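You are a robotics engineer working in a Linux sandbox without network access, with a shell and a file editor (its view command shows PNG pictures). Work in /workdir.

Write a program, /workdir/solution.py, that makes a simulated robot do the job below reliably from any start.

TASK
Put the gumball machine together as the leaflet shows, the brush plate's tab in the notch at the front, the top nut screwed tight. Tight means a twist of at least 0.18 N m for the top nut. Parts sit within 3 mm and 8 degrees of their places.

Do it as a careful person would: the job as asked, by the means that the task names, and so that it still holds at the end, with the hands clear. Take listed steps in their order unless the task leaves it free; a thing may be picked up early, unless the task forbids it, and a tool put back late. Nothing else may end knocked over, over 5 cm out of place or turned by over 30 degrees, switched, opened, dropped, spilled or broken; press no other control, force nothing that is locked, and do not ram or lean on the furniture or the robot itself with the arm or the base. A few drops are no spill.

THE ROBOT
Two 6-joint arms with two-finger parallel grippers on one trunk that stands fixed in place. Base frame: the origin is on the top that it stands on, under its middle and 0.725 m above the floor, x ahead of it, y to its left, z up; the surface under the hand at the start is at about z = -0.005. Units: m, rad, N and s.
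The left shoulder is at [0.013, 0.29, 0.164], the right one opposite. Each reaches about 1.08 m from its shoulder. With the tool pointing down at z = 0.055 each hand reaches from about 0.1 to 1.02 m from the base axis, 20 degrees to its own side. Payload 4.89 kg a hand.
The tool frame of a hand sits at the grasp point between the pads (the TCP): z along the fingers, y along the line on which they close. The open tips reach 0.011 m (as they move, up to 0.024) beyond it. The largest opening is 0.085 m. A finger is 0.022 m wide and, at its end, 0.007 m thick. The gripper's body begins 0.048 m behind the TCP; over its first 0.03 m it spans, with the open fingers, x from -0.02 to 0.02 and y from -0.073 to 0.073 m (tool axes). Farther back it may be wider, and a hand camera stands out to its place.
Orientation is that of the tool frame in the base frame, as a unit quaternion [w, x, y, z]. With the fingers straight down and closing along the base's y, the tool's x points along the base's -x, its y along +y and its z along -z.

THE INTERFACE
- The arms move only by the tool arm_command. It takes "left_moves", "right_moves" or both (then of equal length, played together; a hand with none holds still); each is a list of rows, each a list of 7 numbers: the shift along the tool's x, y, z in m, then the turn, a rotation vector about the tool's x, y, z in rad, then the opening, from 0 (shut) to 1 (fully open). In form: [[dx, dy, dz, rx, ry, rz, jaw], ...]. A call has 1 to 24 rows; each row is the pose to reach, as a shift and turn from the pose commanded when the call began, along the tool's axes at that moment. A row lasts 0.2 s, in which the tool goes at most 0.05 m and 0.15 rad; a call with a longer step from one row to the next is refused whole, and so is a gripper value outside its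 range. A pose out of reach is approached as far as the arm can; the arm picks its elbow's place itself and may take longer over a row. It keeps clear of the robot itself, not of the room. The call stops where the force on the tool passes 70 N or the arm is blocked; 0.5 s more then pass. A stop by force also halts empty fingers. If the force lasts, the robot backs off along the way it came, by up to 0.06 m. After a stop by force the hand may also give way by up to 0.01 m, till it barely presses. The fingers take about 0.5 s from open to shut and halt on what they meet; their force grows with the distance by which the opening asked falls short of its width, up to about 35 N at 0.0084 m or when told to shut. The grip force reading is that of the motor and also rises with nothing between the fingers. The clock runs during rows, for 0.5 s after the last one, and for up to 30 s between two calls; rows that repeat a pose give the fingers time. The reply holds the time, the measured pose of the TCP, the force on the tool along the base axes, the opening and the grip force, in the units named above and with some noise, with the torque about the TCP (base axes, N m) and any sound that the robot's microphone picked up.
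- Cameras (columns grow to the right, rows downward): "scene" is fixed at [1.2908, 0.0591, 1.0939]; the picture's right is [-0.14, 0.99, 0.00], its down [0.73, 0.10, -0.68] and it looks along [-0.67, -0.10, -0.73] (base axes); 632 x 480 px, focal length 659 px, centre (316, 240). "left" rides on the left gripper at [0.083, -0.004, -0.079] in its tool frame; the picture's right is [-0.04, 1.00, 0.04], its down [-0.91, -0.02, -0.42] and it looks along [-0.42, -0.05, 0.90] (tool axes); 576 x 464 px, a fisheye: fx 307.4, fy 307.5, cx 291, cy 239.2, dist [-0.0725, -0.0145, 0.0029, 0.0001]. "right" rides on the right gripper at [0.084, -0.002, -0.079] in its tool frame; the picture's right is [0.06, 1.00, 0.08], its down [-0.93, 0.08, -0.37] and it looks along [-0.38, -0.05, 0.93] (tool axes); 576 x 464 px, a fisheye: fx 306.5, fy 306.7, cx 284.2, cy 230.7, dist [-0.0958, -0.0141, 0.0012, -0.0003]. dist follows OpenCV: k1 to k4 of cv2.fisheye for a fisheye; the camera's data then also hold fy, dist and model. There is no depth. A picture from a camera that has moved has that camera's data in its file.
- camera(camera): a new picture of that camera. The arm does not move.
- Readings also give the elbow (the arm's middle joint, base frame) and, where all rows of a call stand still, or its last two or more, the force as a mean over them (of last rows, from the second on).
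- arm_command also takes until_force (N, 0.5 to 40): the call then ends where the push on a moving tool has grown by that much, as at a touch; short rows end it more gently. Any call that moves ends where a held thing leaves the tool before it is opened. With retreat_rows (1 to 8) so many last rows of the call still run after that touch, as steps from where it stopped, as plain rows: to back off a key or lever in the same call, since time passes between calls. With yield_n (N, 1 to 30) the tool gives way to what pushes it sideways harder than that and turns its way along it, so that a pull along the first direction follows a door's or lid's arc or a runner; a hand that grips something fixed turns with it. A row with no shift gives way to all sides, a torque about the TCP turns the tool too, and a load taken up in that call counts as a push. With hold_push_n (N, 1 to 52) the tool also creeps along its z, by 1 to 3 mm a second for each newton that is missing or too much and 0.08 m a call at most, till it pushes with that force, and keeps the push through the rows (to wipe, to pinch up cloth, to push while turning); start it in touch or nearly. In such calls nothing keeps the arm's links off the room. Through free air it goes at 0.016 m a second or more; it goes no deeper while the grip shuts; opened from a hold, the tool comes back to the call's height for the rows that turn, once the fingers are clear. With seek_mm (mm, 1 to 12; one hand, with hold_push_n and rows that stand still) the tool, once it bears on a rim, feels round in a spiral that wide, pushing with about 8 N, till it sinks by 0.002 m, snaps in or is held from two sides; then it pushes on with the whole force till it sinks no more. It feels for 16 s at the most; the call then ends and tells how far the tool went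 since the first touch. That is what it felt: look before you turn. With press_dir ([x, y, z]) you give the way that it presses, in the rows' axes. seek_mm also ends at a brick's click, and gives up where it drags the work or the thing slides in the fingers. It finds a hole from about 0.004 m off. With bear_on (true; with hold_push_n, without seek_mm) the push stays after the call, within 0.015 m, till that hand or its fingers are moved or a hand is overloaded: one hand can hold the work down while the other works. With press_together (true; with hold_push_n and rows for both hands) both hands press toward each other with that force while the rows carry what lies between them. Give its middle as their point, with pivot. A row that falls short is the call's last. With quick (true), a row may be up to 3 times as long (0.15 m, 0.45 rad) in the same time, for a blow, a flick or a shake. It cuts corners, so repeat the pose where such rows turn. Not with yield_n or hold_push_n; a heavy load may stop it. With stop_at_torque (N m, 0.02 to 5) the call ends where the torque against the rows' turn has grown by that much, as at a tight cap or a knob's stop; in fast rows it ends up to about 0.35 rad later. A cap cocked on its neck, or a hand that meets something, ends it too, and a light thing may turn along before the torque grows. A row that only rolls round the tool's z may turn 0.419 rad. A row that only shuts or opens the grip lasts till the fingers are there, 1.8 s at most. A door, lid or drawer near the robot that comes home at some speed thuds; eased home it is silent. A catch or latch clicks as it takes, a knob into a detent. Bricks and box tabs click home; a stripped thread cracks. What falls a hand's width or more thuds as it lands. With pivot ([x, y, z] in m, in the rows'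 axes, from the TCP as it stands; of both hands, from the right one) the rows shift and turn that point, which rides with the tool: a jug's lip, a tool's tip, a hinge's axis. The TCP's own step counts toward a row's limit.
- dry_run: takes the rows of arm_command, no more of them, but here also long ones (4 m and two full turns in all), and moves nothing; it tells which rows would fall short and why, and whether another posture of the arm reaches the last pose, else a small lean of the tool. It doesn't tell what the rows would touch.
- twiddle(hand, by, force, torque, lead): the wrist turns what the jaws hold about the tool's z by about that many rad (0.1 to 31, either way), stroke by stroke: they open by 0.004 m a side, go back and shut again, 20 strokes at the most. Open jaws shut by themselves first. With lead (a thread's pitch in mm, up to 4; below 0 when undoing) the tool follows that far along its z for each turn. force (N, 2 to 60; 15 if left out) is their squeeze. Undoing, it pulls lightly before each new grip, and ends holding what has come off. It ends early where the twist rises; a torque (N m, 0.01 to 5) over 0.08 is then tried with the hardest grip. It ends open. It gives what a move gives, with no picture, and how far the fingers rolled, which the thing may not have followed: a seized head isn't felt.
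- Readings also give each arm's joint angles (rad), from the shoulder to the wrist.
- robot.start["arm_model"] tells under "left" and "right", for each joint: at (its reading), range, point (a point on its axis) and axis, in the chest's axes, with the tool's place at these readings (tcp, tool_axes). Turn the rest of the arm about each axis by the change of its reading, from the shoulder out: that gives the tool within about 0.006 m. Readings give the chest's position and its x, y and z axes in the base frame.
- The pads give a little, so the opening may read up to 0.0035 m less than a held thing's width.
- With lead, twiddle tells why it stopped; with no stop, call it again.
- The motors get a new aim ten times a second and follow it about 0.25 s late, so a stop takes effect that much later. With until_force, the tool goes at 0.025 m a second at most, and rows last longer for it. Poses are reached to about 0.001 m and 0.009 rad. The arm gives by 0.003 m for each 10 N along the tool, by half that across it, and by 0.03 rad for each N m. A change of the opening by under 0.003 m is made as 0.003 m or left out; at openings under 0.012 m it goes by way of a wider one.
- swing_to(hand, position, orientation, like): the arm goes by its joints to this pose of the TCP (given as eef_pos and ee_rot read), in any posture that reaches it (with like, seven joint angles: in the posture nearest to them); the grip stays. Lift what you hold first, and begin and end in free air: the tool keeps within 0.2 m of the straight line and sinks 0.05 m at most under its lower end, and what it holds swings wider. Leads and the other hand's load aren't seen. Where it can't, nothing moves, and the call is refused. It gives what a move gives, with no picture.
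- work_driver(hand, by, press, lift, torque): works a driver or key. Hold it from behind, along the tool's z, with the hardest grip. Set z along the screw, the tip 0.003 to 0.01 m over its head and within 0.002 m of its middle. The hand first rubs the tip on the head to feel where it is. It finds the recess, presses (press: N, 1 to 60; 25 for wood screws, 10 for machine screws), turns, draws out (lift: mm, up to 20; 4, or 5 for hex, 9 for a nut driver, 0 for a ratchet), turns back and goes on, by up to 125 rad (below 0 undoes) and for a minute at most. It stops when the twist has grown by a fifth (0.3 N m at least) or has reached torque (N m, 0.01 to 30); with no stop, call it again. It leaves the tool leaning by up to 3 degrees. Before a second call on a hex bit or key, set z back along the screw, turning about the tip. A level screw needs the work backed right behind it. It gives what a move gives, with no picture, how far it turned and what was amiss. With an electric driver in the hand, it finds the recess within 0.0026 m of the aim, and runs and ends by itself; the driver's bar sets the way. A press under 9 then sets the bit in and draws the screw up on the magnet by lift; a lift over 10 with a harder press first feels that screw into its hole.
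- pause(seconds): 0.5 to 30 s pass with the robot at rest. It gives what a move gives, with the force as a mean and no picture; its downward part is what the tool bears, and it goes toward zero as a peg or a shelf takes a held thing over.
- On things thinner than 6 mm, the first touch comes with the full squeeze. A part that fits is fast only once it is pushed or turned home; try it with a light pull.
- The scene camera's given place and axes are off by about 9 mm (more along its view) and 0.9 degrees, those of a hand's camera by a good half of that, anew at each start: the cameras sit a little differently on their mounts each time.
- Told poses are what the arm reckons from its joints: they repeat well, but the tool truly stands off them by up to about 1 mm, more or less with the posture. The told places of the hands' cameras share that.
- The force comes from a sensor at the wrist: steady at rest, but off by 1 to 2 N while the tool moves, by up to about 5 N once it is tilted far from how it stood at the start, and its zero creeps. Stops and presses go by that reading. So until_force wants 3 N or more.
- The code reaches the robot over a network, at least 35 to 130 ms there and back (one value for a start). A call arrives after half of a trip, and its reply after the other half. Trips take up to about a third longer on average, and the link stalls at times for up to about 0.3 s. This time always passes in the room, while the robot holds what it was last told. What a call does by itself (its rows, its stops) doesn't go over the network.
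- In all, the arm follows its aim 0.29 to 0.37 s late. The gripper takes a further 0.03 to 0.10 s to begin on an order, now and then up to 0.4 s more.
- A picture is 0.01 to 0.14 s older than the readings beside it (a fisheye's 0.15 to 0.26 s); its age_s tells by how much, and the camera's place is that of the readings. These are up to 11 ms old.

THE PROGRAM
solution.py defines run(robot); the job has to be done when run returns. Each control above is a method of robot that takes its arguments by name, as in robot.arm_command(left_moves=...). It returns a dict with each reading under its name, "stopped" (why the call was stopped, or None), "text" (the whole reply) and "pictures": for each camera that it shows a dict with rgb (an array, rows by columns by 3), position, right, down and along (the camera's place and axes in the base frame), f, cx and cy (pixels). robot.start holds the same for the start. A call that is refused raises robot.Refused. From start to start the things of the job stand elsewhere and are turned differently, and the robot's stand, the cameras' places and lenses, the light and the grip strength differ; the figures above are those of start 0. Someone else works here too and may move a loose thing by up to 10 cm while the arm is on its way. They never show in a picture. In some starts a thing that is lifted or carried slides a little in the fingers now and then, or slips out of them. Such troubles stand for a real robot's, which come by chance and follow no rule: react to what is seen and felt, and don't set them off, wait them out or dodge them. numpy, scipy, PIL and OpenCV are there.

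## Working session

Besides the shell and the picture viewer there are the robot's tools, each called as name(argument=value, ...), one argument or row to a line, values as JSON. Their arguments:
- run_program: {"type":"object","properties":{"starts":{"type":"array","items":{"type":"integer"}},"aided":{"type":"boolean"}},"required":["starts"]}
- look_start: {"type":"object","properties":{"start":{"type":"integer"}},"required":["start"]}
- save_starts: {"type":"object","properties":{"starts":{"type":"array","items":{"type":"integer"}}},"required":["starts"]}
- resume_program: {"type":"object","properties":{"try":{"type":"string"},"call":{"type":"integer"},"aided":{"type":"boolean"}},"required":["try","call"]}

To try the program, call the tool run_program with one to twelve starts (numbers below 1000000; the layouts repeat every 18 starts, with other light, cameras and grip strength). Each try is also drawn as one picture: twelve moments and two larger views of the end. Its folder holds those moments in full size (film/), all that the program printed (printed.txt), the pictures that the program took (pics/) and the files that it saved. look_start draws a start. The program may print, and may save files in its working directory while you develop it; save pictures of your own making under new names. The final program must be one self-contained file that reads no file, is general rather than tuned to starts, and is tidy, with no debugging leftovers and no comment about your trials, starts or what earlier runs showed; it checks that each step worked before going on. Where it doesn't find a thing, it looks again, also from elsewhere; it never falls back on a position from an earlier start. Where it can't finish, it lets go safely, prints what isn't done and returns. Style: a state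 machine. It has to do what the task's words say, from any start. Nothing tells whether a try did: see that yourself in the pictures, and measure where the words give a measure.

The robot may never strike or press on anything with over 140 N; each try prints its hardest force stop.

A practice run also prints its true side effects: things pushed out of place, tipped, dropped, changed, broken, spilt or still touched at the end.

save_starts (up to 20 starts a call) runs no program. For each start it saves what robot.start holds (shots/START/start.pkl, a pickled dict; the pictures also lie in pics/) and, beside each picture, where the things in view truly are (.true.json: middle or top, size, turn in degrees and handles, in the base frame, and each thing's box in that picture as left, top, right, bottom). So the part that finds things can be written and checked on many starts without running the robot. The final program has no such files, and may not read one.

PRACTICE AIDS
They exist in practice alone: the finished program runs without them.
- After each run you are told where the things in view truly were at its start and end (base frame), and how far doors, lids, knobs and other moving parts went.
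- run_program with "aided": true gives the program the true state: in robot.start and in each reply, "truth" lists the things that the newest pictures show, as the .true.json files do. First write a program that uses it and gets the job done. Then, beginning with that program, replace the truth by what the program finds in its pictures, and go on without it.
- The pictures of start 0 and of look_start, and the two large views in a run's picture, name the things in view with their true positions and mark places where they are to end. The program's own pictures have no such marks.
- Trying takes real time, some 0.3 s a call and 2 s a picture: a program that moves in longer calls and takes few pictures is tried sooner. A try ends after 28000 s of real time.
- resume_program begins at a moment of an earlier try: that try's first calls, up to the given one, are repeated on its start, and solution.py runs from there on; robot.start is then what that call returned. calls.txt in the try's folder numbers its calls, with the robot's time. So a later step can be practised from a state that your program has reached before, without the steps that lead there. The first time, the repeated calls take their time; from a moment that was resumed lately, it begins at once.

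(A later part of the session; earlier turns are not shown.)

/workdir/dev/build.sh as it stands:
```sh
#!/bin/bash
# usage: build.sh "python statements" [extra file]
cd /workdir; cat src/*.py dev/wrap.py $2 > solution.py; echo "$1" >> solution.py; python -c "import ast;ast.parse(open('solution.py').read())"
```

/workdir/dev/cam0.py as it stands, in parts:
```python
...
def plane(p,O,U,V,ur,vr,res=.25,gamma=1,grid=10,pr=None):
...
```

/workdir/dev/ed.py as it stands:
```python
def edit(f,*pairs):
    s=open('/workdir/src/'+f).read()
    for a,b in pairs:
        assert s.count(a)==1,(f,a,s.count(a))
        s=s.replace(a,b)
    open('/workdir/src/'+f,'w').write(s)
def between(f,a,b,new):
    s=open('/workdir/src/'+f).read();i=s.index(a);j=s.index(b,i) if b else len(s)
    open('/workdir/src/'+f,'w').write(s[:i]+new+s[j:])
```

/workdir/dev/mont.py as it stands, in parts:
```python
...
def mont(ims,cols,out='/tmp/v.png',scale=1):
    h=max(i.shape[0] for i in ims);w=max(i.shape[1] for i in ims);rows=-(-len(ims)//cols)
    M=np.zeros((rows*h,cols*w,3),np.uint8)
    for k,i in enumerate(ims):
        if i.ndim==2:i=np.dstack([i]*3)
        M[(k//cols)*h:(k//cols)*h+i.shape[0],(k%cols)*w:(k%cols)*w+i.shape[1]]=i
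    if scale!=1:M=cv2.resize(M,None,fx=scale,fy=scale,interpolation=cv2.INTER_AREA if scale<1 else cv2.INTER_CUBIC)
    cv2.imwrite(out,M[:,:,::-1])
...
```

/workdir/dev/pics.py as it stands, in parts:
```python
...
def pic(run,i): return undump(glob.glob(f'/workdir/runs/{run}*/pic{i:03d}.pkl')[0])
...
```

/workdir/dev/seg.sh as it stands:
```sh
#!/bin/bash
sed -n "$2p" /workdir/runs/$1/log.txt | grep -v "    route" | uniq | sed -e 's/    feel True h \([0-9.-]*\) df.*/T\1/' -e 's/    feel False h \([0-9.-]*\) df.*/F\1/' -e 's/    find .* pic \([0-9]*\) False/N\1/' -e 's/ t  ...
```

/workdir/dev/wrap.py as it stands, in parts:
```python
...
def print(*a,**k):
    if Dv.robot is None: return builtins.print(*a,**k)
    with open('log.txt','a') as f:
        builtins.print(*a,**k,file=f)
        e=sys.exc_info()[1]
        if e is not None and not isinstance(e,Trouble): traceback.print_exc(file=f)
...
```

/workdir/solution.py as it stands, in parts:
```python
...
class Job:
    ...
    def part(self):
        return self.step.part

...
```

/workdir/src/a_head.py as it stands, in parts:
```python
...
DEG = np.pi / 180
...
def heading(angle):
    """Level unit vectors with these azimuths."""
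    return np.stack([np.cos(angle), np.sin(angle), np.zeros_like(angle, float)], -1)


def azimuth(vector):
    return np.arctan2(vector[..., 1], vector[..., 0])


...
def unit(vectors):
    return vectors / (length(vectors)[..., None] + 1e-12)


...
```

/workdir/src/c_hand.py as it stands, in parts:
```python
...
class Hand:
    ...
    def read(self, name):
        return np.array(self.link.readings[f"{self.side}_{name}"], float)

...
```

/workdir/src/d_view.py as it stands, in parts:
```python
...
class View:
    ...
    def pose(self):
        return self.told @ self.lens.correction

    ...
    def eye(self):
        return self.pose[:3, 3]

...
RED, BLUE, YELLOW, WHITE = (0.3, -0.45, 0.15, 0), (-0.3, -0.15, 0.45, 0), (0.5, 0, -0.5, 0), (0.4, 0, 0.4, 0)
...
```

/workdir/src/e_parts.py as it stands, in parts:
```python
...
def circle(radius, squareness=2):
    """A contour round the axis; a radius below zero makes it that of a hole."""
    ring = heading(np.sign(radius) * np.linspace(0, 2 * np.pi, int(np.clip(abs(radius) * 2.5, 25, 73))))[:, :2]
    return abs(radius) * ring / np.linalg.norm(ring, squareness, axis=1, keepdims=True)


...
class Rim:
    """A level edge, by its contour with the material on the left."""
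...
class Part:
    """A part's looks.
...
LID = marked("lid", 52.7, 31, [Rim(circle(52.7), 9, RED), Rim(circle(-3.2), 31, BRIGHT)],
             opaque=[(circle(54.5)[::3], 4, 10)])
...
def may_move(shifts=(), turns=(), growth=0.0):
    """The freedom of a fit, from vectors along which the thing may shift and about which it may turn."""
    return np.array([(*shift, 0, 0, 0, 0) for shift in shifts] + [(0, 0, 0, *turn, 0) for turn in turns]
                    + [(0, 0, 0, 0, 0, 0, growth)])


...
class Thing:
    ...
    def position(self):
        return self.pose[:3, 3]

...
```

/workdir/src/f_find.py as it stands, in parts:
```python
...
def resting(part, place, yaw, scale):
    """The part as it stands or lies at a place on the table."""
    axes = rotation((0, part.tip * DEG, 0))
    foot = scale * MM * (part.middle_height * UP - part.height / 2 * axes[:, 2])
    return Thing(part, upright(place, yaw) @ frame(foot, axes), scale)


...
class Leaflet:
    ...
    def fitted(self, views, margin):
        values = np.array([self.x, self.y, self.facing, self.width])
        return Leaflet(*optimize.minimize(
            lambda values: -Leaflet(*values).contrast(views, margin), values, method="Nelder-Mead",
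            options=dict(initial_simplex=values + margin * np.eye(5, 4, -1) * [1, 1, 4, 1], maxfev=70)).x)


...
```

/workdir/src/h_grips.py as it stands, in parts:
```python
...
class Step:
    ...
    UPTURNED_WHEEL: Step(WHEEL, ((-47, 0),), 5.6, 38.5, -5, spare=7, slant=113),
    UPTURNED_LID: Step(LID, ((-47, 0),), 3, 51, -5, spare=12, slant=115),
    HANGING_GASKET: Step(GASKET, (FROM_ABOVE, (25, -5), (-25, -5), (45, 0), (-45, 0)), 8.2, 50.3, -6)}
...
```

View /tmp/v.png

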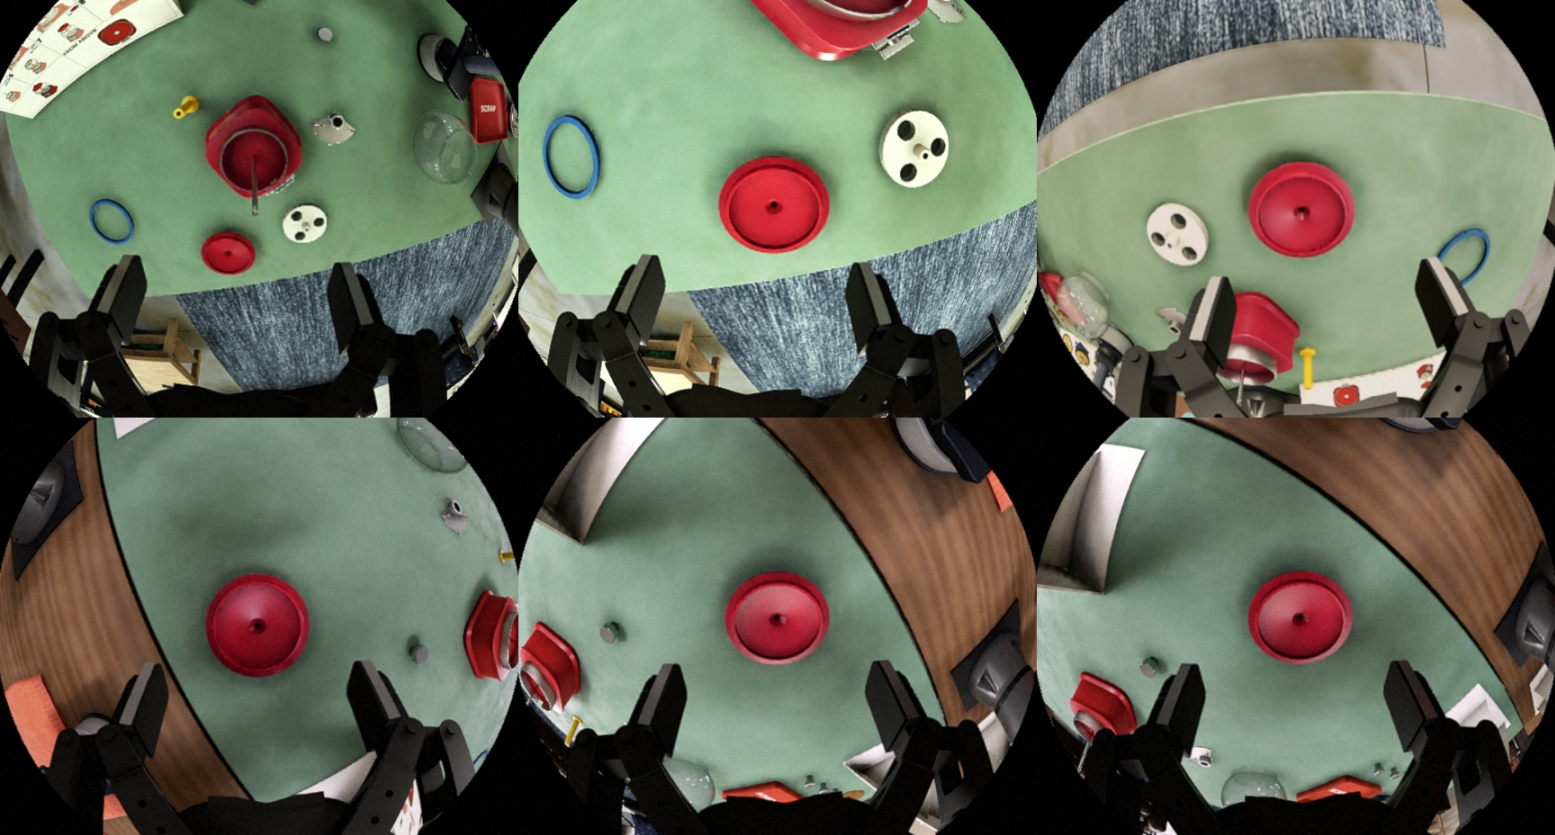

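```bash
cd /workdir && sed -n 1,225p src/e_parts.py; grep -n "def plane" -A14 dev/*.py | head -30; grep -n "def overlay" -A14 dev/*.py | head -30
```

```text
# ---------------------------------------------------------------------------------------------
# The parts' outlines, and their fit to pictures
#
# Sizes here are in mm, for a machine of scale 1; the true scale is found at each start. A part's
# frame lies on its axis at its foot, with z up and x toward the front (notch, tab).
# ---------------------------------------------------------------------------------------------

def circle(radius, squareness=2):
    """A contour round the axis; a radius below zero makes it that of a hole."""
    ring = heading(np.sign(radius) * np.linspace(0, 2 * np.pi, int(np.clip(abs(radius) * 2.5, 25, 73))))[:, :2]
    return abs(radius) * ring / np.linalg.norm(ring, squareness, axis=1, keepdims=True)


def polyline(*corners, step=3):
    legs = [np.linspace(first, last, int(length(np.subtract(last, first)) / step) + 2)[:-1]
            for first, last in zip(corners, corners[1:])]
    return np.concatenate(legs + [corners[-1:]])


def arc(radius, first, last):
    return radius * heading(np.linspace(first, last, int((last - first) / 4) + 2) * DEG)[:, :2]


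def at_height(contour, height):
    return np.column_stack([contour, np.full(len(contour), height)])


@dataclass
class Rim:
    """A level edge, by its contour with the material on the left."""
    contour: np.ndarray
    height: float
    shade: tuple

    def edges(self, eye):
        corners = MM * at_height(self.contour, self.height)
        along = unit(np.diff(corners, axis=0))
        return Edges((corners[1:] + corners[:-1]) / 2, along, np.cross(along, UP), self.shade)

    def support(self, normals):
        """Where planes with these normals touch the rim, if it is round."""
        radius = length(self.contour[0]) * np.sign(self.contour[1, 1])
        return MM * (radius * unit(normals * [1, 1, 0]) + self.height * UP)


@dataclass
class Lip(Rim):
    """The rim at the upper (end 1) or lower (end -1) end of a glass tube, where it borders on less glass."""
    end: int

    def edges(self, eye):
        edges = super().edges(eye)
        sight = eye - edges.points
        return edges[self.end * sight[:, 2] * np.sum(sight * edges.outward, -1) < 0]


@dataclass
class Shaft:
    """The two flanks of a cylinder on the axis."""
    radius: float
    bottom: float
    top: float
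    shade: tuple

    def edges(self, eye):
        count = int((self.top - self.bottom) * length(unit(eye - self.top * MM * UP)[:2]) / 2)
        spread = np.arccos(min(self.radius * MM / (length(eye[:2]) + 1e-9), 1))
        return joined([straight_edge(MM * (self.radius * side + self.bottom * UP),
                                     MM * (self.radius * side + self.top * UP), side, self.shade, count)
                       for side in heading(azimuth(eye) + np.array([-spread, spread]))])


@dataclass
class Gleam(Shaft):
    """The patch on a lying chrome cylinder that mirrors the room and not the table; top is its free end."""
    spread: float

    def edges(self, eye):
        sides = -heading(azimuth(-eye) / 2 + np.linspace(-1, 1, int(self.radius * self.spread)) * self.spread)
        ends, around = MM * (self.radius * sides + np.outer((self.bottom, self.top), UP)[:, None]), np.cross(UP, sides)
        return joined([Edges(ends[1], around, np.sign(self.top - self.bottom) * UP, self.shade),
                       straight_edge(*ends[:, 0], -around[0], self.shade, 6),
                       straight_edge(*ends[:, -1], around[-1], self.shade, 6)])


@dataclass
class Hull:
    """The silhouette of a convex body, by its corners."""
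    corners: np.ndarray
    shade: tuple
    step: float = 5

    def edges(self, eye):
        corners = MM * self.corners
        axes = np.linalg.svd((corners.mean(0) - eye)[None])[2]
        rays = (corners - eye) @ axes.T
        order = cv2.convexHull(np.float32(rays[:, 1:] / rays[:, :1]), returnPoints=False)[:, 0]
        sides = corners[np.roll(order, -1)] - corners[order]
        ends = np.cumsum(length(sides))
        way = np.arange(0, ends[-1], self.step * MM)
        side = np.searchsorted(ends, way)
        along = unit(sides[side])
        points = (corners[order] + sides)[side] - (ends[side] - way)[:, None] * along
        outward = np.cross(along, unit(points - eye))
        return Edges(points, along, outward * np.sign(outward @ (eye - corners.mean(0)))[:, None], self.shade)


@dataclass
class Ball:
    """A sphere on the axis, of which only a belt is there."""
    radius: float
    middle: float
    belt: float
    shade: tuple

    def edges(self, eye):
        centre, radius = self.middle * MM * UP, self.radius * MM
        toward, share = unit(eye - centre), min(radius / length(eye - centre), 1)
        ring = heading(all_round(120))[:, :2] @ np.linalg.svd(toward[None])[2][1:]
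        outward = share * toward + np.sqrt(1 - share ** 2) * ring
        edges = Edges(centre + radius * outward, np.cross(toward, ring), outward, self.shade)
        return edges[np.abs(outward[:, 2]) * self.radius < self.belt / 2]

    def support(self, normals):
        return MM * (self.middle * UP + self.radius * normals)


@dataclass(eq=False)
class Part:
    """A part's looks.

    mark is the round feature by which it is found; column (radius, top) hides the features behind it;
    it looks the same every period degrees (0: it is round); opaque lists prisms that can't be seen
    through; details are features that show only from close by. A part that has fallen over has looks
    of its own: its axis then leans by tip degrees, its middle is at the height lying, and its mark
    tells its place only within play. One that stands on its hub may droop to any side.
    """
    name: str
    radius: float
    height: float
    features: list
    mark: object
    column: tuple = (0, 0)
    period: int = 0
    opaque: list = ()
    details: list = ()
    tip: float = 0.0
    lying: float = 0.0
    play: float = 0.0
    droop: float = 0.0

    @property
    def middle_height(self):
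        return self.lying or self.height / 2

    def edges(self, eye):
        close = length(eye - self.height * MM * UP) < 0.21
        edges = joined([feature.edges(eye) for feature in [*self.features, *self.details * int(close)]])
        (radius, top), sight = np.array(self.column) * MM, eye - edges.points
        nearest = -np.sum(edges.points[:, :2] * sight[:, :2], -1) / (length(sight[:, :2]) ** 2 + 1e-12)
        share = np.minimum(nearest, (top - edges.points[:, 2]) / np.maximum(sight[:, 2], 1e-6))
        behind = (share > 0) & (length((edges.points + share[:, None] * sight)[:, :2]) < radius)
        return edges[~behind | (length(edges.points[:, :2]) < radius + 0.5 * MM)]


def drum(radius, bottom, top, shade, step):
    return Hull(np.concatenate([at_height(circle(radius), height) for height in (bottom, top)]), shade, step)


def marked(name, radius, height, features, **more):
    return Part(name, radius, height, features, features[0], **more)


def wheel_face(height):
    holes = [circle(-10.6) + 26.3 * out[:2] for out in heading(all_round(3))]
    return [Rim(contour, height, WHITE) for contour in [circle(41.3), *holes]]


WHEEL = marked("candy wheel", 41.3, 27.2, [*wheel_face(11.3), Rim(circle(-3.3), 27.2, BRIGHT)], period=120,
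               opaque=[(circle(43)[::3], 0, 12)])
PLATE = Part("brush plate", 45.3, 16.9, [
    Rim(circle(-8.25), 16.9, BRIGHT), Rim(circle(12), 16.9, ANY),
    Rim(arc(41.2, -73, -8), 1.8, ANY), Rim(arc(41.2, 8, 73), 1.8, ANY),
    Rim(polyline((41.5, -4.5), (45.2, -4.5), (45.2, 4.5), (41.5, 4.5), step=1.5), 1.8, ANY),
    Rim(polyline((10.6, 39.8), (-2.5, 13.5), step=2), 1.8, ANY),
    Rim(polyline((-2.5, -13.5), (10.6, -39.8), step=2), 1.8, ANY)],
    Rim(circle(41.2), 1.8, NOT_GREEN), column=(12.2, 16.9), period=360,
    opaque=[(np.concatenate([arc(47, -78, 78)[::3], circle(14)[::3]]), 0, 4), (circle(13.5), 0, 17)])
SLEEVE = marked("rod sleeve", 14.3, 80, [
    Rim(circle(14.3), 3.4, YELLOW), Shaft(7.15, 15, 80, YELLOW), Rim(circle(7.15), 80, YELLOW),
    Rim(circle(-3.15), 80, BRIGHT)], column=(7.5, 80), opaque=[(circle(16), 0, 4), (circle(8.5), 0, 80)])
GASKET = marked("gasket", 54.4, 7.4, [Rim(circle(54.4), 6.6, BLUE), Rim(circle(-46.2), 6.6, BLUE)],
                opaque=[(np.concatenate([circle(56)[at:at + 7:3], circle(45)[at:at + 7:3]]), 0, 7.4)
                        for at in range(0, 72, 6)])
GLOBE = Part("globe", 67, 115, [Ball(63.9, 57.6, 84, DARK_LINE)], Ball(66.7, 57.6, 84, SHADOW),
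             details=[Rim(circle(-46.5), 115, NOT_GREEN), Rim(circle(49.8), 115, NOT_GREEN),
                      Rim(circle(47.5), 6.5, DARK_LINE)])
LID = marked("lid", 52.7, 31, [Rim(circle(52.7), 9, RED), Rim(circle(-3.2), 31, BRIGHT)],
             opaque=[(circle(54.5)[::3], 4, 10)])
NUT = Part("top nut", 12, 23.6, [Rim(circle(11.05), 23.5, ANY)], Rim(circle(11.05), 23.5, NOT_GREEN),
           opaque=[(circle(13), 0, 24)])
BODY = np.concatenate([at_height(circle(65.6, 3.8), 1), at_height(circle(65.6, 3.8), 8),
                       at_height(circle(58.3, 4.1), 68.3)])
BASE = Part("base", 82, 227, [Rim(circle(43.95), 93.3, PALE_LINE), Shaft(2.8, 150, 227, ANY),
                              Rim(circle(2.45), 226.5, ANY), Hull(BODY, RED)], Rim(circle(42.3), 93.3, RED), period=90)

LYING_GLOBE = Part("globe", 76, 115,
                   GLOBE.features + [Lip(circle(49.5), 57.6 + 57.1 * end, GLASS, end) for end in (1, -1)],
                   Ball(66.7, 66.7, 84, SHADOW), period=180, tip=90, lying=66.7)
LYING_SLEEVE = Part("rod sleeve", 43, 80, [drum(7.15, 3.4, 80, YELLOW, 4), drum(14.3, 0, 3.4, YELLOW, 2)],
                    Ball(7.15, 10.8, 14, YELLOW), period=360, tip=95.3, lying=10.8, play=33)
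LYING_NUT = Part("top nut", 17, 23.6, [Gleam(11.5, 11, 23.6, NOT_GREEN, 1.2), Gleam(7.4, 11, 0, NOT_GREEN, 0.75)],
                 Ball(10, 12, 20, NOT_GREEN), period=360, tip=90, lying=12)
UPTURNED_NUT = Part("top nut", 12, 23.6, [Rim(circle(7.4), 0, ANY), Rim(circle(-3), 0, BRIGHT)],
                    Rim(circle(11.3), 12.6, NOT_GREEN), tip=180, lying=11.8)
UPTURNED_WHEEL = Part("candy wheel", 41.3, 27.2, [*wheel_face(0), Rim(circle(-3.3), 0, BRIGHT)],
                      Rim(circle(40.5), 25, WHITE), period=120, tip=180, lying=14.5, droop=24)
UPTURNED_LID = Part("lid", 52.7, 31, [Rim(circle(52.7), 0, RED)], Rim(circle(52), 30, RED), tip=180, lying=17, droop=26)
HANGING_GASKET = replace(GASKET)
FALLEN = {WHEEL: [UPTURNED_WHEEL], SLEEVE: [LYING_SLEEVE], GLOBE: [LYING_GLOBE], LID: [UPTURNED_LID],
          NUT: [LYING_NUT, UPTURNED_NUT]}


dev/cam0.py:8:def plane(p,O,U,V,ur,vr,res=.25,gamma=1,grid=10,pr=None):
dev/cam0.py-9-    u=np.arange(ur[0],ur[1],res);v=np.arange(vr[1],vr[0],-res);uu,vv=np.meshgrid(u,v)
dev/cam0.py-10-    X=np.array(O)+uu[...,None]*1e-3*np.array(U)+vv[...,None]*1e-3*np.array(V)
dev/cam0.py-11-    px=(pr(X) if pr else proj(p,X)).astype(np.float32);im=cv2.remap(p['rgb'],px[...,0],px[...,1],cv2.INTER_CUBIC)
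dev/cam0.py-12-    im=(255*(im/255.)**gamma).astype(np.uint8);o=im.copy()
dev/cam0.py-13-    for a in range(int(np.ceil(ur[0]/grid))*grid,int(ur[1]),grid):
dev/cam0.py-14-        x=int((a-ur[0])/res);cv2.line(o,(x,0),(x,im.shape[0]),(0,255,255),1);cv2.putText(im,str(a),(x+1,12),0,.38,(255,0,255));cv2.putText(o,str(a),(x+1,12),0,.38,(255,0,255))
dev/cam0.py-15-    for a in range(int(np.ceil(vr[0]/grid))*grid,int(vr[1]),grid):
dev/cam0.py-16-        y=int((vr[1]-a)/res);cv2.line(o,(0,y),(im.shape[1],y),(0,255,255),1);cv2.putText(im,str(a),(0,y-1),0,.38,(255,0,255));cv2.putText(o,str(a),(0,y-1),0,.38,(255,0,255))
dev/cam0.py-17-    return cv2.addWeighted(im,.7,o,.3,0)
dev/off.py:59:def overlay(v,ths,r=None,size=380):
dev/off.py-60-    ths=ths if isinstance(ths,list) else [ths];P=np.concatenate([t.outline(v)[1] for t in ths]);c=np.rint((P.min(0)+P.max(0))/2) if len(P) else np.array([288,232]);r=r or (int(np.ptp(P,axis=0).max()/2+8) if len(P) else 200);K=size/(2*r)
dev/off.py-61-    im=cv2.resize(cv2.getRectSubPix(v.rgb,(2*r,2*r),tuple(map(float,c+.5))),(size,size),interpolation=cv2.INTER_CUBIC)
dev/off.py-62-    for t in ths:
dev/off.py-63-        e,px,nr,_=t.outline(v)
dev/off.py-64-        if not len(px): continue
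dev/off.py-65-        fo,st=nearest_edges(v,px,nr,e.shades,1.5)
dev/off.py-66-        for p,s in zip(px,st): cv2.circle(im,tuple(np.rint(((p-c-.5+r)*K-.5)*8).astype(int).tolist()),8,(0,255,255) if s>3 else (255,0,255),-1,cv2.LINE_AA,3)
dev/off.py-67-    return im
```

```bash
cd /workdir && cat > /tmp/t.py <<'EOF'
exec(open('/workdir/dev/pics.py').read())
out=[]
for run,I,c in (('059_start219',(19,20),(0.578,-0.12)),('059_start222',(20,21),(0.284,0.042))):
    P=[pic(run,i) for i in I];V=[p['view'] for p in P];s=P[0]['scale'];tb=P[0]['table']
    L=Part("lid",52.7,31,[Rim(circle(52.7),6,RED)],Rim(circle(52),25,RED),tip=180,lying=15.5,droop=26)
    t=resting(L,np.array([*c,tb]),0,s)
    for r in (0.01,0.003,0): t=t.fitted(V,may_move(0.005*np.eye(3),0.02*np.eye(3)[:2]),r)
    print(t.agreement,t.middle,t.pose[:3,2],(t.position[2]-tb)/s)
    for v in V:
        a=azimuth(v.eye-t.position);print('elev',np.arcsin(unit(v.eye-t.position)[2])/DEG)
        out.append(plane(dict(rgb=v.rgb),t.position,s*heading(a+np.pi/2),-s*heading(a),(-62,62),(-62,62),.2,.7,10,v.pixels))
mont(out,2,scale=1)
EOF
rm -f /tmp/v.png; python /tmp/t.py; sed -n 226,351p src/e_parts.py; sed -n 1,102p src/f_find.py
```

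```text
0.9999999995 [ 0.5809 -0.1184  0.0109] [-0.0016 -0.007  -1.    ] 0.03112574510490516
elev 58.65786782868997
elev 61.23536025768128
0.9999999995 [0.2841 0.0421 0.0074] [ 0.0088  0.0057 -0.9999] 0.03068197120104935
elev 83.8853787088486
elev 59.69332899027676
def may_move(shifts=(), turns=(), growth=0.0):
    """The freedom of a fit, from vectors along which the thing may shift and about which it may turn."""
    return np.array([(*shift, 0, 0, 0, 0) for shift in shifts] + [(0, 0, 0, *turn, 0) for turn in turns]
                    + [(0, 0, 0, 0, 0, 0, growth)])


def on_the_level(part, rise=0.0, growth=0.0):
    """The freedom of a part that rests on something level."""
    rocks = part is LYING_GLOBE or part.droop > 0
    return may_move(np.diag([0.01, 0.01, rise]), 0.2 * np.diag([rocks, rocks, bool(part.period)]), growth)


@dataclass
class Thing:
    """A part somewhere. seen tells how many of its outlines were in sight, agreement their share on edges."""
    part: Part
    pose: np.ndarray
    scale: float
    seen: float = 0.0
    agreement: float = 0.0

    @property
    def position(self):
        return self.pose[:3, 3]

    @property
    def sized(self):
        return self.pose @ np.diag([self.scale] * 3 + [1])

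    @property
    def middle(self):
        return self.point(self.part.height / 2)

    def point(self, height):
        return apply(self.sized, height * MM * UP)

    def balls(self):
        """Balls (x, y, z, radius) that cover it."""
        radius, half = self.part.radius, self.part.height / 2
        size = max(min(radius, half), 15)
        centres = (max(half, size) * UP + max(radius - size, 0) * heading(all_round(8))
                   + max(half - size, 0) * np.outer(np.linspace(-1, 1, 8), UP))
        return at_height(apply(self.sized, MM * centres), 1.2 * size * self.scale * MM)

    def post(self):
        """An upright cylinder (x, y, radius, top) that covers it."""
        x, y, z = self.middle
        return x, y, self.part.radius * self.scale * MM, z + self.part.middle_height * self.scale * MM

    def solids(self):
        """Corners of convex bodies that cover what can't be seen through."""
        return [apply(self.sized, MM * np.concatenate([at_height(contour, height) for height in heights]))
                for contour, *heights in self.part.opaque]

    def outline(self, view):
        """The edges that a view can show of it, with their pixels and normals, and their share of all."""
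        edges = self.part.edges(apply(inverse(self.pose), view.eye) / self.scale)
        pixels, normals = edges.seen(view, self.sized)
        clear = sample(view.clear, pixels, cv2.INTER_NEAREST) > 0
        return edges[clear], pixels[clear], normals[clear], clear.mean()

    def promise(self, views, reach):
        """How much of an edge its outline finds when it is shifted within reach."""
        total = 0.0
        for view in views:
            edges, pixels, normals, share = self.outline(view)
            if share > 0.3:
                pixels += best_shift(view, pixels, normals, edges.shades, self.in_pixels(view, reach))
                total += np.sqrt(np.clip(edge_strength(view, pixels, normals, edges.shades), 0, 40)).mean()
        return total

    def evidence(self, view):
        """Its promise beyond chance, weighed by how much of it is in sight: hidden edges prove nothing."""
        return (self.promise([view], 0.001) - 2) * self.outline(view)[3]

    def in_pixels(self, view, size):
        return np.ceil(size * view.lens.focal[0] / length(view.eye - self.middle))

    def judged(self, views):
        """The thing with its agreement: edges count where they lie on the outline and run along it."""
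        seen = agreed = 0.0
        for view in views:
            edges, pixels, normals, share = self.outline(view)
            if share > 0.3:
                found, strength = nearest_edges(view, pixels, normals, edges.shades, 1.5)
                across = np.abs(edge_strength(view, found, normals @ QUARTER_TURN, edges.shades))
                seen += share
                agreed += share * np.mean(np.clip((strength - 1.5 * across - 1) / 3, 0, 1))
        return replace(self, seen=seen, agreement=agreed / (seen + 1e-9))

    def fitted(self, views, freedom, reach, pivot=None):
        """The thing moved onto the edges that the views show within reach of its outline.

        Each row of freedom is a way in which it may move, and about how far: a shift (3 numbers),
        a turn about the pivot (3) and a growth (1).
        """
        pivot = frame(self.middle if pivot is None else pivot)
        freedom = freedom[length(freedom) > 0]
        free = unit(freedom)

        def moved(values):
            change = values @ free
            return replace(self, pose=pivot @ small_pose(change) @ inverse(pivot) @ self.pose,
                           scale=self.scale + change[6])

        def misses(values):
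            sized = moved(values).sized
            return np.concatenate([np.sum((view.pixels(apply(sized, points)) - found) * normals, -1)
                                   for view, points, found, normals in matches] + [[]])

        values = np.zeros(len(free))
        for leap, step, tolerance in ((reach, 3, 2.0), (0, 3, 1.0), (0, 2, 0.6), (0, 2, 0.4)):
            thing, matches = moved(values), []
            for view in views:
                edges, pixels, normals, share = thing.outline(view)
                if share > 0.3:
                    if leap:
                        pixels += best_shift(view, pixels, normals, edges.shades, thing.in_pixels(view, leap))
                    found, strength = nearest_edges(view, pixels, normals, edges.shades, step)
                    matches.append((view, *(array[strength > 2] for array in (edges.points, found, normals))))
            values = least_squares(misses, values, length(freedom), tolerance, 2)
        return moved(values).judged(views)


def likeliest(guesses, views, reach):
    return max(guesses, key=lambda guess: guess.promise(views, reach))


# ---------------------------------------------------------------------------------------------
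# The search for things on the table
# ---------------------------------------------------------------------------------------------

MAP_CORNER, MAP_CELL, MAP_SHAPE = np.array([-0.3, -1.2]), 0.003, (500, 800)


def votes(view, part, scale, table):
    """A map of the table: each edge in the view votes for the place where the part's mark would touch it."""
    image = view.smooth @ np.float32(part.mark.shade[:3])
    slopes = [np.int16(cv2.Sobel(image, -1, *order)) for order in ((1, 0), (0, 1))]
    rows, columns = np.nonzero(cv2.Canny(*slopes, 10, 16, L2gradient=True) * view.clear)
    pixels, outward = np.column_stack([columns, rows]), -unit(np.dstack(slopes)[rows, columns])
    rays = view.rays(pixels)
    normals = unit(np.cross(view.rays(pixels + outward @ QUARTER_TURN), rays))
    starts = view.eye - scale * part.mark.support(normals)
    distances = (table - starts[:, 2]) / np.minimum(rays[:, 2], -0.01)
    cells = (starts[:, :2] + distances[:, None] * rays[:, :2] - MAP_CORNER) / MAP_CELL
    on_table = sample(view.table, pixels + 4 * outward, cv2.INTER_NEAREST) > 0
    weights = distances * np.where(on_table | (part is BASE), 1, 0.15)
    return np.histogram2d(*cells.T, MAP_SHAPE, [(-0.5, size - 0.5) for size in MAP_SHAPE], weights=weights)[0]


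def likely_places(views, part, scale, table):
    """Places where the part may stand, the likeliest first."""
    tally = np.float32(sum(votes(view, part, scale, table) for view in views))
    width = 1 + part.radius / 70 + part.play / 5
    tally = cv2.GaussianBlur(tally, (0, 0), width) - cv2.GaussianBlur(tally, (0, 0), 4 * width)
    peaks = np.argwhere((tally == cv2.dilate(tally, np.ones((9, 9)))) & (tally > 0.1 * tally.max()))
    return at_height(MAP_CORNER + MAP_CELL * peaks[np.argsort(-tally[tuple(peaks.T)])], table)


def share_of(views, points, mask):
    """The share of the points, over all views that have them in sight, at which a view's mask is set."""
    hits = sights = 0
    for view in views:
        pixels = view.pixels(points)
        clear = sample(view.clear, pixels, cv2.INTER_NEAREST) > 0
        hits, sights = hits + np.sum(sample(mask(view), pixels, cv2.INTER_NEAREST)[clear] > 0), sights + clear.sum()
    return hits / max(sights, 1)


def resting(part, place, yaw, scale):
    """The part as it stands or lies at a place on the table."""
    axes = rotation((0, part.tip * DEG, 0))
    foot = scale * MM * (part.middle_height * UP - part.height / 2 * axes[:, 2])
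    return Thing(part, upright(place, yaw) @ frame(foot, axes), scale)


def merit(thing, views):
    """How sure it is that the thing is there: its edges agree, and bare table lies round it."""
    place = thing.middle - thing.part.middle_height * thing.scale * MM * UP

    def share(radius, height, mask=lambda view: view.table):
        return share_of(views, place + at_height(circle(radius), height) * thing.scale * MM, mask)

    apart = 0.3 + 1.6 * share(thing.part.radius + 10, 0)
    if thing.part.name == NUT.name:         # so small an outline often finds edges by chance
        apart = share(30, 12) / 0.75 * (share(5, 22) < 0.6)
    coloured = thing.part is not LID or share(35, 14, lambda view: view.red) > 0.4
    return coloured * thing.agreement * min(1, apart) * min(1, thing.seen + 0.3)


def nearest_views(views, thing):
    return sorted((view for view in views if thing.outline(view)[3] > 0.5),
                  key=lambda view: length(view.eye - thing.position))[:5]


def first_guess(views, part, place, scale):
    """The likeliest way for a part to rest at a place for which it got votes."""
    things = [resting(part, place, yaw * DEG, scale) for yaw in np.arange(0, part.period or 1, 6)]
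    if part is LYING_GLOBE:
        things = [replace(thing, pose=turned(thing.pose, rock * DEG * thing.pose[:3, 1], thing.middle))
                  for thing in things for rock in range(-24, 25, 8)]
    if part.droop:
        droops = part.droop * DEG * np.append(heading(all_round(16)), [0 * UP], 0)
        best = likeliest([replace(thing, pose=turned(thing.pose, droop, thing.position))
                          for thing in things[::5] for droop in droops], views, 0.006)
        things = [replace(best, pose=best.pose @ inverse(things[0].pose) @ thing.pose) for thing in things]
        return likeliest(things, views, 0.006).fitted(views, on_the_level(part), 0.007)
    if part.play:
        best = likeliest(things, views, 0.003)
        things = [resting(part, place + part.play * MM * share * heading(yaw), yaw, scale)
                  for yaw in azimuth(best.pose[:3, 2]) + all_round(2) for share in np.linspace(-1, 1, 13)]
    return likeliest(things, views, 0.003)


def search(views, part, scale, table, allowed, loose=False):
    """The part on the table, at a place that is allowed, or None. With loose, scale and table are guesses."""
    freedom = on_the_level(part, 0.005 * loose, 0.05 * loose)
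    best, least, count = None, 0.45 if part is LYING_GLOBE else 0.5, 4 if part is LYING_GLOBE or part.droop else 10
    for place in itertools.islice(filter(allowed, likely_places(views, part, scale, table)), count):
        nearest = nearest_views(views, resting(part, place, 0, scale))
        if len(nearest) > 1 or (nearest and length(nearest[0].eye - place) < 0.45):
            thing = first_guess(nearest[:3], part, place, scale).fitted(nearest, freedom, 0.005)
            if merit(thing, nearest) > least:
                best, least = thing, merit(thing, nearest)
    return best
```

View /tmp/v.png

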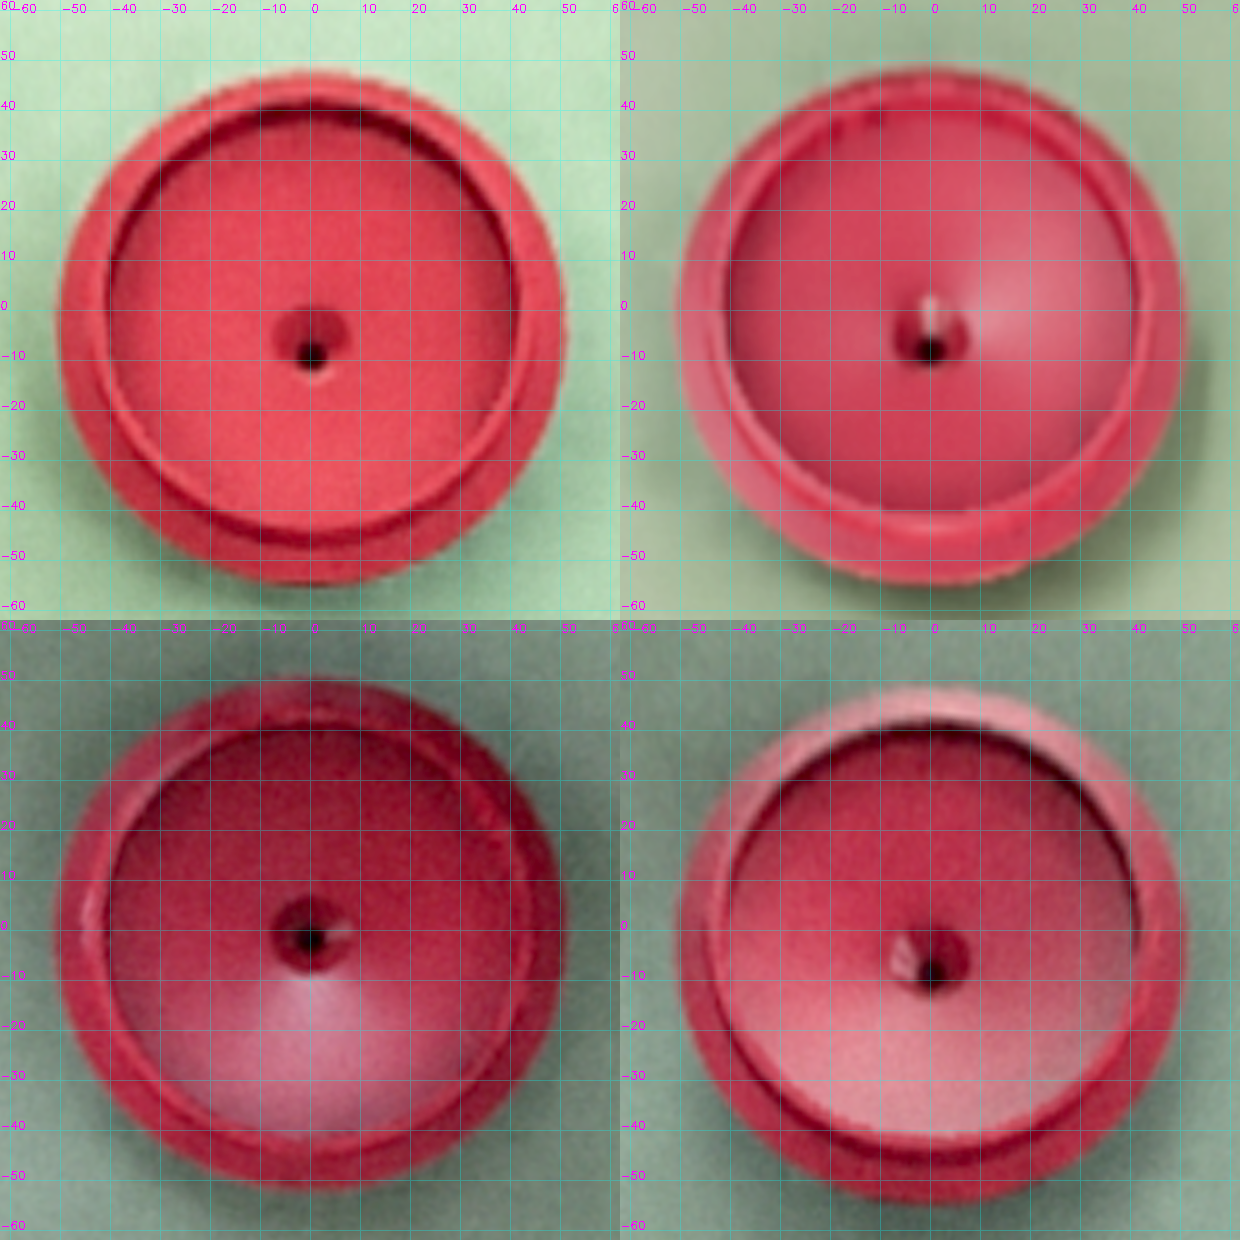

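```bash
cd /workdir && cat > /tmp/e1.py <<'EOF'
exec(open('/workdir/dev/ed.py').read())
edit('e_parts.py',
("""[Rim(circle(52.7), 0, RED)], Rim(circle(52), 30, RED), tip=180, lying=17, droop=26)""",
"""[Rim(circle(52.7), 6, RED)], Rim(circle(52.7), 25, RED), tip=180)"""))
edit('h_grips.py',
("Step(LID, ((-47, 0),), 3, 51, -5, spare=12, slant=115)","Step(LID, ((-47, 0),), 3.4, 43.2, -6, spare=10, slant=115)"))
EOF
python /tmp/e1.py; dev/build.sh "Dv.resume=('059_start219',52);Dv.stop=(5,'APPROACH')"
```

```text
(no output)
```

resume_program(
  try="059_start219",
  call=52,
  aided=true,
)

```text
start 219: the program ran to its end; ended at 229 s after 37 calls; force stops 0; side effects: none; picture: runs/060_start219/film.png
truly, at the start (base frame, m): candy wheel middle [0.448, -0.024, 0.009], turned 105.0 degrees; brush plate middle [0.268, -0.093, 0.004], turned 116.0 degrees; rod sleeve middle [0.361, -0.319, 0.036], turned 82.0 degrees; gasket middle [0.667, -0.366, -0.001], turned -10.0 degrees; globe middle [0.151, 0.087, 0.054], turned 31.0 degrees; gumball machine lid middle [0.563, -0.269, 0.011], turned 130.0 degrees; top nut middle [0.141, -0.203, 0.007], turned -49.0 degrees; leaflet middle [0.329, -0.608, 0.121], turned 141.0 degrees; gumball machine base middle [0.366, -0.188, 0.112], turned 162.0 degrees
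truly, at the end (base frame, m): candy wheel middle [0.448, -0.024, 0.009], turned 105.0 degrees; brush plate middle [0.268, -0.093, 0.004], turned 116.0 degrees; rod sleeve middle [0.361, -0.319, 0.036], turned 82.0 degrees; gasket middle [0.667, -0.366, -0.001], turned -10.0 degrees; globe middle [0.151, 0.087, 0.054], turned 31.0 degrees; gumball machine lid middle [0.562, -0.093, 0.011], turned -138.0 degrees; top nut middle [0.141, -0.203, 0.007], turned -49.0 degrees; gumball machine base middle [0.366, -0.188, 0.112], turned 162.0 degrees
```

```bash
cd /workdir && dev/seg.sh 060_start219 1,200; dev/build.sh "Dv.resume=('059_start222',53);Dv.stop=(5,'APPROACH')"
```

```text
[call 52] 5 SEEK
    fit base pic 18 agree 0.89 seen 2.00 shift [-0.1 -0.2  0. ] yaw 0.2 
    find lid pic 18 ('1.00', 180, array([ 0.5808, -0.1189,  0.0108]), array([ 0.,  0., -1.]), '')
    find lid pic 20 ('1.00', 180, array([ 0.5808, -0.1183,  0.0108]), array([ 0.,  0., -1.]), '')
[call 63] 5 CHOOSE
    grip right (50, 4) 0 yaws 7 22 room 45 
[call 63] 5 PINCH
F40.4 
[call 71] 5 TOPPLE
T47.2 F42.3 
[call 80] 5 SEEK
    fit base pic 22 agree 0.87 seen 2.00 shift [-0.3 -0.5  0. ] yaw 0.0 true-est [-1.  1. -0.] tall +0 yaw 0
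    find lid pic 22 ('0.99', 0.0, array([ 0.5626, -0.0941,  0.0108]), array([0., 0., 1.]), 'true-est [-1.  1.  0.] tall -0')
    find lid pic 24 ('1.00', 0.0, array([ 0.563 , -0.0935,  0.0108]), array([0., 0., 1.]), 'true-est [-1.  1.  0.] tall -0')
[call 89] 5 CHOOSE
    grip right (50, 4) 0 yaws 7 360 room 61 
[call 89] 5 APPROACH
```

resume_program(
  try="059_start222",
  call=53,
  aided=true,
)

```text
start 222: the program ran to its end; ended at 255 s after 44 calls; force stops 0; side effects: none; picture: runs/061_start222/film.png
truly, at the start (base frame, m): candy wheel middle [0.766, -0.24, 0.008], turned 168.0 degrees; brush plate middle [0.643, 0.028, 0.003], turned -16.0 degrees; rod sleeve middle [0.778, -0.092, 0.034], turned 170.0 degrees; gasket middle [0.573, -0.559, -0.002], turned 88.0 degrees; globe middle [0.666, 0.158, 0.052], turned -12.0 degrees; gumball machine lid middle [0.606, -0.377, 0.01], turned 14.0 degrees; top nut middle [0.443, -0.095, 0.006], turned 174.0 degrees; gumball machine base middle [0.623, -0.177, 0.108], turned 103.0 degrees; leaflet middle [0.291, -0.401, 0.123], turned 91.0 degrees; thumb nut middle [0.512, 0.372, 0.008], turned -56.0 degrees; scrap tray middle [0.664, 0.387, 0.006], turned 75.0 degrees; thumb nut middle [0.523, 0.438, 0.008], turned 44.0 degrees
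truly, at the end (base frame, m): candy wheel middle [0.766, -0.24, 0.008], turned 168.0 degrees; brush plate middle [0.643, 0.028, 0.003], turned -16.0 degrees; rod sleeve middle [0.778, -0.092, 0.034], turned 170.0 degrees; gasket middle [0.573, -0.559, -0.002], turned 88.0 degrees; globe middle [0.666, 0.158, 0.052], turned -12.0 degrees; gumball machine lid middle [0.289, 0.021, 0.01], turned -20.0 degrees; top nut middle [0.443, -0.095, 0.006], turned 174.0 degrees; gumball machine base middle [0.623, -0.177, 0.108], turned 103.0 degrees; leaflet middle [0.291, -0.401, 0.123], turned 91.0 degrees
```

```bash
cd /workdir && dev/seg.sh 061_start222 1,200
```

```text
[call 53] 5 SEEK
    fit base pic 18 agree 0.88 seen 2.00 shift [-0.1  0.   0. ] yaw 0.0 true-est [-1. -1.  2.] tall -2 yaw -1
N18 
    find lid pic 19 ('1.00', 180, array([0.284 , 0.0422, 0.0077]), array([ 0.,  0., -1.]), 'true-est [ 0. -0.  2.] tall -0')
    find lid pic 21 ('1.00', 180, array([0.2839, 0.0418, 0.0077]), array([ 0.,  0., -1.]), 'true-est [0. 0. 2.] tall -0')
[call 69] 5 CHOOSE
    grip right (35, -1) 0 yaws 38 90 room 35 
[call 69] 5 PINCH
F40.9 
[call 78] 5 TOPPLE
T46.0 F39.8 
[call 87] 5 SEEK
    fit base pic 23 agree 0.90 seen 2.00 shift [ 0.2 -0.6  0. ] yaw -0.7 true-est [-1. -0.  2.] tall -2 yaw -0
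    find lid pic 23 ('1.00', 0.0, array([0.2887, 0.0213, 0.0077]), array([0., 0., 1.]), 'true-est [ 0. -0.  2.] tall -0')
    find lid pic 25 ('1.00', 0.0, array([0.2898, 0.0213, 0.0077]), array([0., 0., 1.]), 'true-est [-1. -0.  2.] tall -0')
[call 97] 5 CHOOSE
    grip right (50, 4) 0 yaws 330 660 room 60 
[call 97] 5 APPROACH
```

```bash
cd /workdir && cat > /tmp/e1.py <<'EOF'
exec(open('/workdir/dev/ed.py').read())
edit('f_find.py',("coloured = thing.part is not LID or","coloured = thing.part.name != LID.name or"))
EOF
python /tmp/e1.py; cat src/a_head.py; sed -n 148,220p src/f_find.py; cat src/*.py > solution.py; awk 'length>120{print FILENAME": "FNR": "length}' src/*.py; cat > dev/unused.py <<'EOF'
import ast,re,collections
s=open('/workdir/solution.py').read();t=ast.parse(s)
names=collections.Counter()
for n in ast.walk(t):
    if isinstance(n,ast.Name) and isinstance(n.ctx,ast.Load): names[n.id]+=1
    if isinstance(n,ast.Attribute) and isinstance(n.ctx,ast.Load): names[n.attr]+=1
for n in ast.walk(t):
    d=[]
    if isinstance(n,(ast.FunctionDef,ast.ClassDef)): d=[n.name]
    if isinstance(n,(ast.Import,ast.ImportFrom)): d=[a.asname or a.name for a in n.names]
    if isinstance(n,ast.Name) and isinstance(n.ctx,ast.Store): d=[n.id]
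    if isinstance(n,ast.Attribute) and isinstance(n.ctx,ast.Store): d=[n.attr]
    for x in d:
        if not names[x] and not names[x.upper()] and not x.startswith('_'): print('unused',x,n.lineno)
for f in ast.walk(t):
    if isinstance(f,ast.FunctionDef):
        L={n.id for n in ast.walk(f) if isinstance(n,ast.Name) and isinstance(n.ctx,ast.Load)}
        for x in [n.id for n in ast.walk(f) if isinstance(n,ast.Name) and isinstance(n.ctx,ast.Store)]+[a.arg for a in f.args.args]:
            if x not in L and x not in('_','self'): print('local unused',f.name,x)
EOF
python dev/unused.py
```

```text
"""Put the gumball machine together: wheel, brush plate, sleeve, gasket, globe, lid, top nut.

The job is a state machine (class Job, at the end of the file). Below it lie, in this order:
geometry, arm kinematics and path planning, the hands, pictures, the parts' outlines and
their fit to pictures, and the search for things on the table. Units are m, rad, N and s.
"""
import contextlib
import copy
import itertools
import re
from dataclasses import dataclass, field, replace
from enum import Enum, auto
from functools import cached_property

import cv2
import numpy as np
from scipy import ndimage, optimize
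from scipy.spatial.transform import Rotation


class Trouble(Exception):
    """A step did not work; the state machine decides how to go on."""


# ---------------------------------------------------------------------------------------------
# Geometry
# ---------------------------------------------------------------------------------------------

MM = 0.001
DEG = np.pi / 180
UP = np.array([0.0, 0.0, 1.0])
QUARTER_TURN = np.array([[0, 1], [-1, 0]])


def frame(position=(0, 0, 0), axes=np.eye(3)):
    """A 4 x 4 pose."""
    pose = np.eye(4)
    pose[:3, :3], pose[:3, 3] = axes, position
    return pose


def rotation(vector):
    return cv2.Rodrigues(np.asarray(vector, float))[0]


def rotation_vector(axes):
    return Rotation.from_matrix(axes).as_rotvec()


def inverse(pose):
    return frame(-pose[:3, :3].T @ pose[:3, 3], pose[:3, :3].T)


def apply(pose, points):
    return np.asarray(points) @ pose[:3, :3].T + pose[:3, 3]


def shifted(pose, shift):
    return frame(shift) @ pose


def turned(pose, vector, about):
    """The pose turned by a rotation vector about a point, both in the base frame."""
    axes = rotation(vector)
    return frame(about - axes @ about, axes) @ pose


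def upright(position, yaw=0.0):
    return frame(position, rotation(yaw * UP))


def yaw_of(pose):
    return np.arctan2(pose[1, 0], pose[0, 0])


def tilt_of(pose):
    return np.arccos(np.clip(pose[2, 2], -1, 1))


def heading(angle):
    """Level unit vectors with these azimuths."""
    return np.stack([np.cos(angle), np.sin(angle), np.zeros_like(angle, float)], -1)


def azimuth(vector):
    return np.arctan2(vector[..., 1], vector[..., 0])


def wrap(angle):
    return (angle + np.pi) % (2 * np.pi) - np.pi


def length(vectors):
    return np.linalg.norm(vectors, axis=-1)


def unit(vectors):
    return vectors / (length(vectors)[..., None] + 1e-12)


def all_round(count):
    return np.arange(count) * 2 * np.pi / count


    def planes(self):
        slopes = np.array([0, 30, 60, 90, 120, 145, 171.5])[:, None] * DEG
        normals = np.concatenate([np.cos(slopes) * heading(self.facing) + np.sin(slopes) * UP,
                                  heading(self.facing + np.array([-1, 1]) * np.pi / 2)])
        return np.column_stack([normals, np.max(self.placed(self.corners()) @ normals.T, (0, 1))])

    def contrast(self, views, margin):
        """How much more like paper the views look just inside of its outline than just outside."""
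        inside, outside = (self.placed(self.border(side * margin)).reshape(-1, 3) for side in (-1, 1))
        eyes = np.array([view.eye for view in views])[:, None]
        rays, free = outside - eyes, True
        for corners in self.placed(self.corners()):
            sides = np.cross(corners - eyes, np.roll(corners, 1, 0) - eyes) @ rays.transpose(0, 2, 1)
            free = free & (np.abs(np.sign(sides).sum(1)) < 4)
        total, count = 0, 20
        for view, chosen in zip(views, free):
            pixels = view.pixels([inside[chosen], outside[chosen]])
            clear = sample(view.clear, pixels, cv2.INTER_NEAREST).all(0)
            total, count = total + np.sum((1, -1) @ sample(view.paper, pixels)[:, clear]), count + clear.sum()
        return total / count

    def merit(self, views, margin):
        """Its contrast, as far as there is print on its face."""
        face = self.placed([self.border(-inset)[0] for inset in np.linspace(0.02, 0.12, 8)])
        return self.contrast(views, margin) * min(1, share_of(views, face, lambda view: view.ink) / 0.1)

    def clear_of(self, points):
        planes = self.planes()
        return np.max(points @ planes[:, :3].T - planes[:, 3], 1).min() > 0.05

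    def slid(self, views, feet):
        """The leaflet at the best place along its width: where its sides are hidden, many places fit well."""
        places = self.placed(np.outer(np.linspace(-0.4, 0.4, 17), (0, 1, 0)))
        return max((replace(self, x=x, y=y) for x, y, _ in places),
                   key=lambda leaflet: leaflet.clear_of(feet) * leaflet.contrast(views, 0.025))

    def fitted(self, views, margin):
        values = np.array([self.x, self.y, self.facing, self.width])
        return Leaflet(*optimize.minimize(
            lambda values: -Leaflet(*values).contrast(views, margin), values, method="Nelder-Mead",
            options=dict(initial_simplex=values + margin * np.eye(5, 4, -1) * [1, 1, 4, 1], maxfev=70)).x)


def find_leaflets(views, feet):
    """The leaflets that the views show; none stands where the arms have their feet."""
    cell = 0.02
    grid = MAP_CORNER - 0.2 + cell * np.moveaxis(np.indices((85, 140)), 0, -1)
    layers = []
    for height in np.arange(-0.04, 0.33, cell):
        pixels = [view.pixels(np.insert(grid, 2, height, -1)) for view in views]
        clear = np.array([sample(view.clear, at, cv2.INTER_NEAREST) for view, at in zip(views, pixels)])
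        paper = np.array([sample(view.paper, at) for view, at in zip(views, pixels)])
        layers.append((np.sum(clear * paper, 0) / (clear.sum(0) + 0.5)) ** 2)
    templates = [Leaflet(0, 0, facing, 0.42) for facing in all_round(48)]
    scores = np.array([sum(-side * np.roll(layers[z + 2], (-x, -y), (0, 1)) for side in (-1, 1)
                           for x, y, z in np.rint(leaflet.placed(leaflet.border(0.035 * side)[0]) / cell).astype(int))
                       for leaflet in templates])
    peaks = np.argwhere(scores == ndimage.maximum_filter(scores, 7, mode="wrap"))
    guesses = [Leaflet(*grid[row, column], templates[turn].facing, 0.42)
               for turn, row, column in peaks[np.argsort(-scores[tuple(peaks.T)])[:150]]]
    guesses.sort(key=lambda guess: -guess.merit(views, 0.035))
    fits = [guess.fitted(views, 0.025).slid(views, feet).fitted(views, 0.02).fitted(views, 0.01)
            for guess in guesses[:12]]
    scored, leaflets = [(fit.clear_of(feet) * fit.merit(views, 0.01), fit) for fit in fits], []
    for score, fit in sorted(scored, key=lambda pair: -pair[0]):
        if score > 0.35 and all(np.hypot(fit.x - other.x, fit.y - other.y) > 0.3 for other in leaflets):
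            leaflets.append(replace(fit, width=fit.width - 0.007))      # white sheets bloom
    return leaflets
unused field 11
local unused edges eye
```

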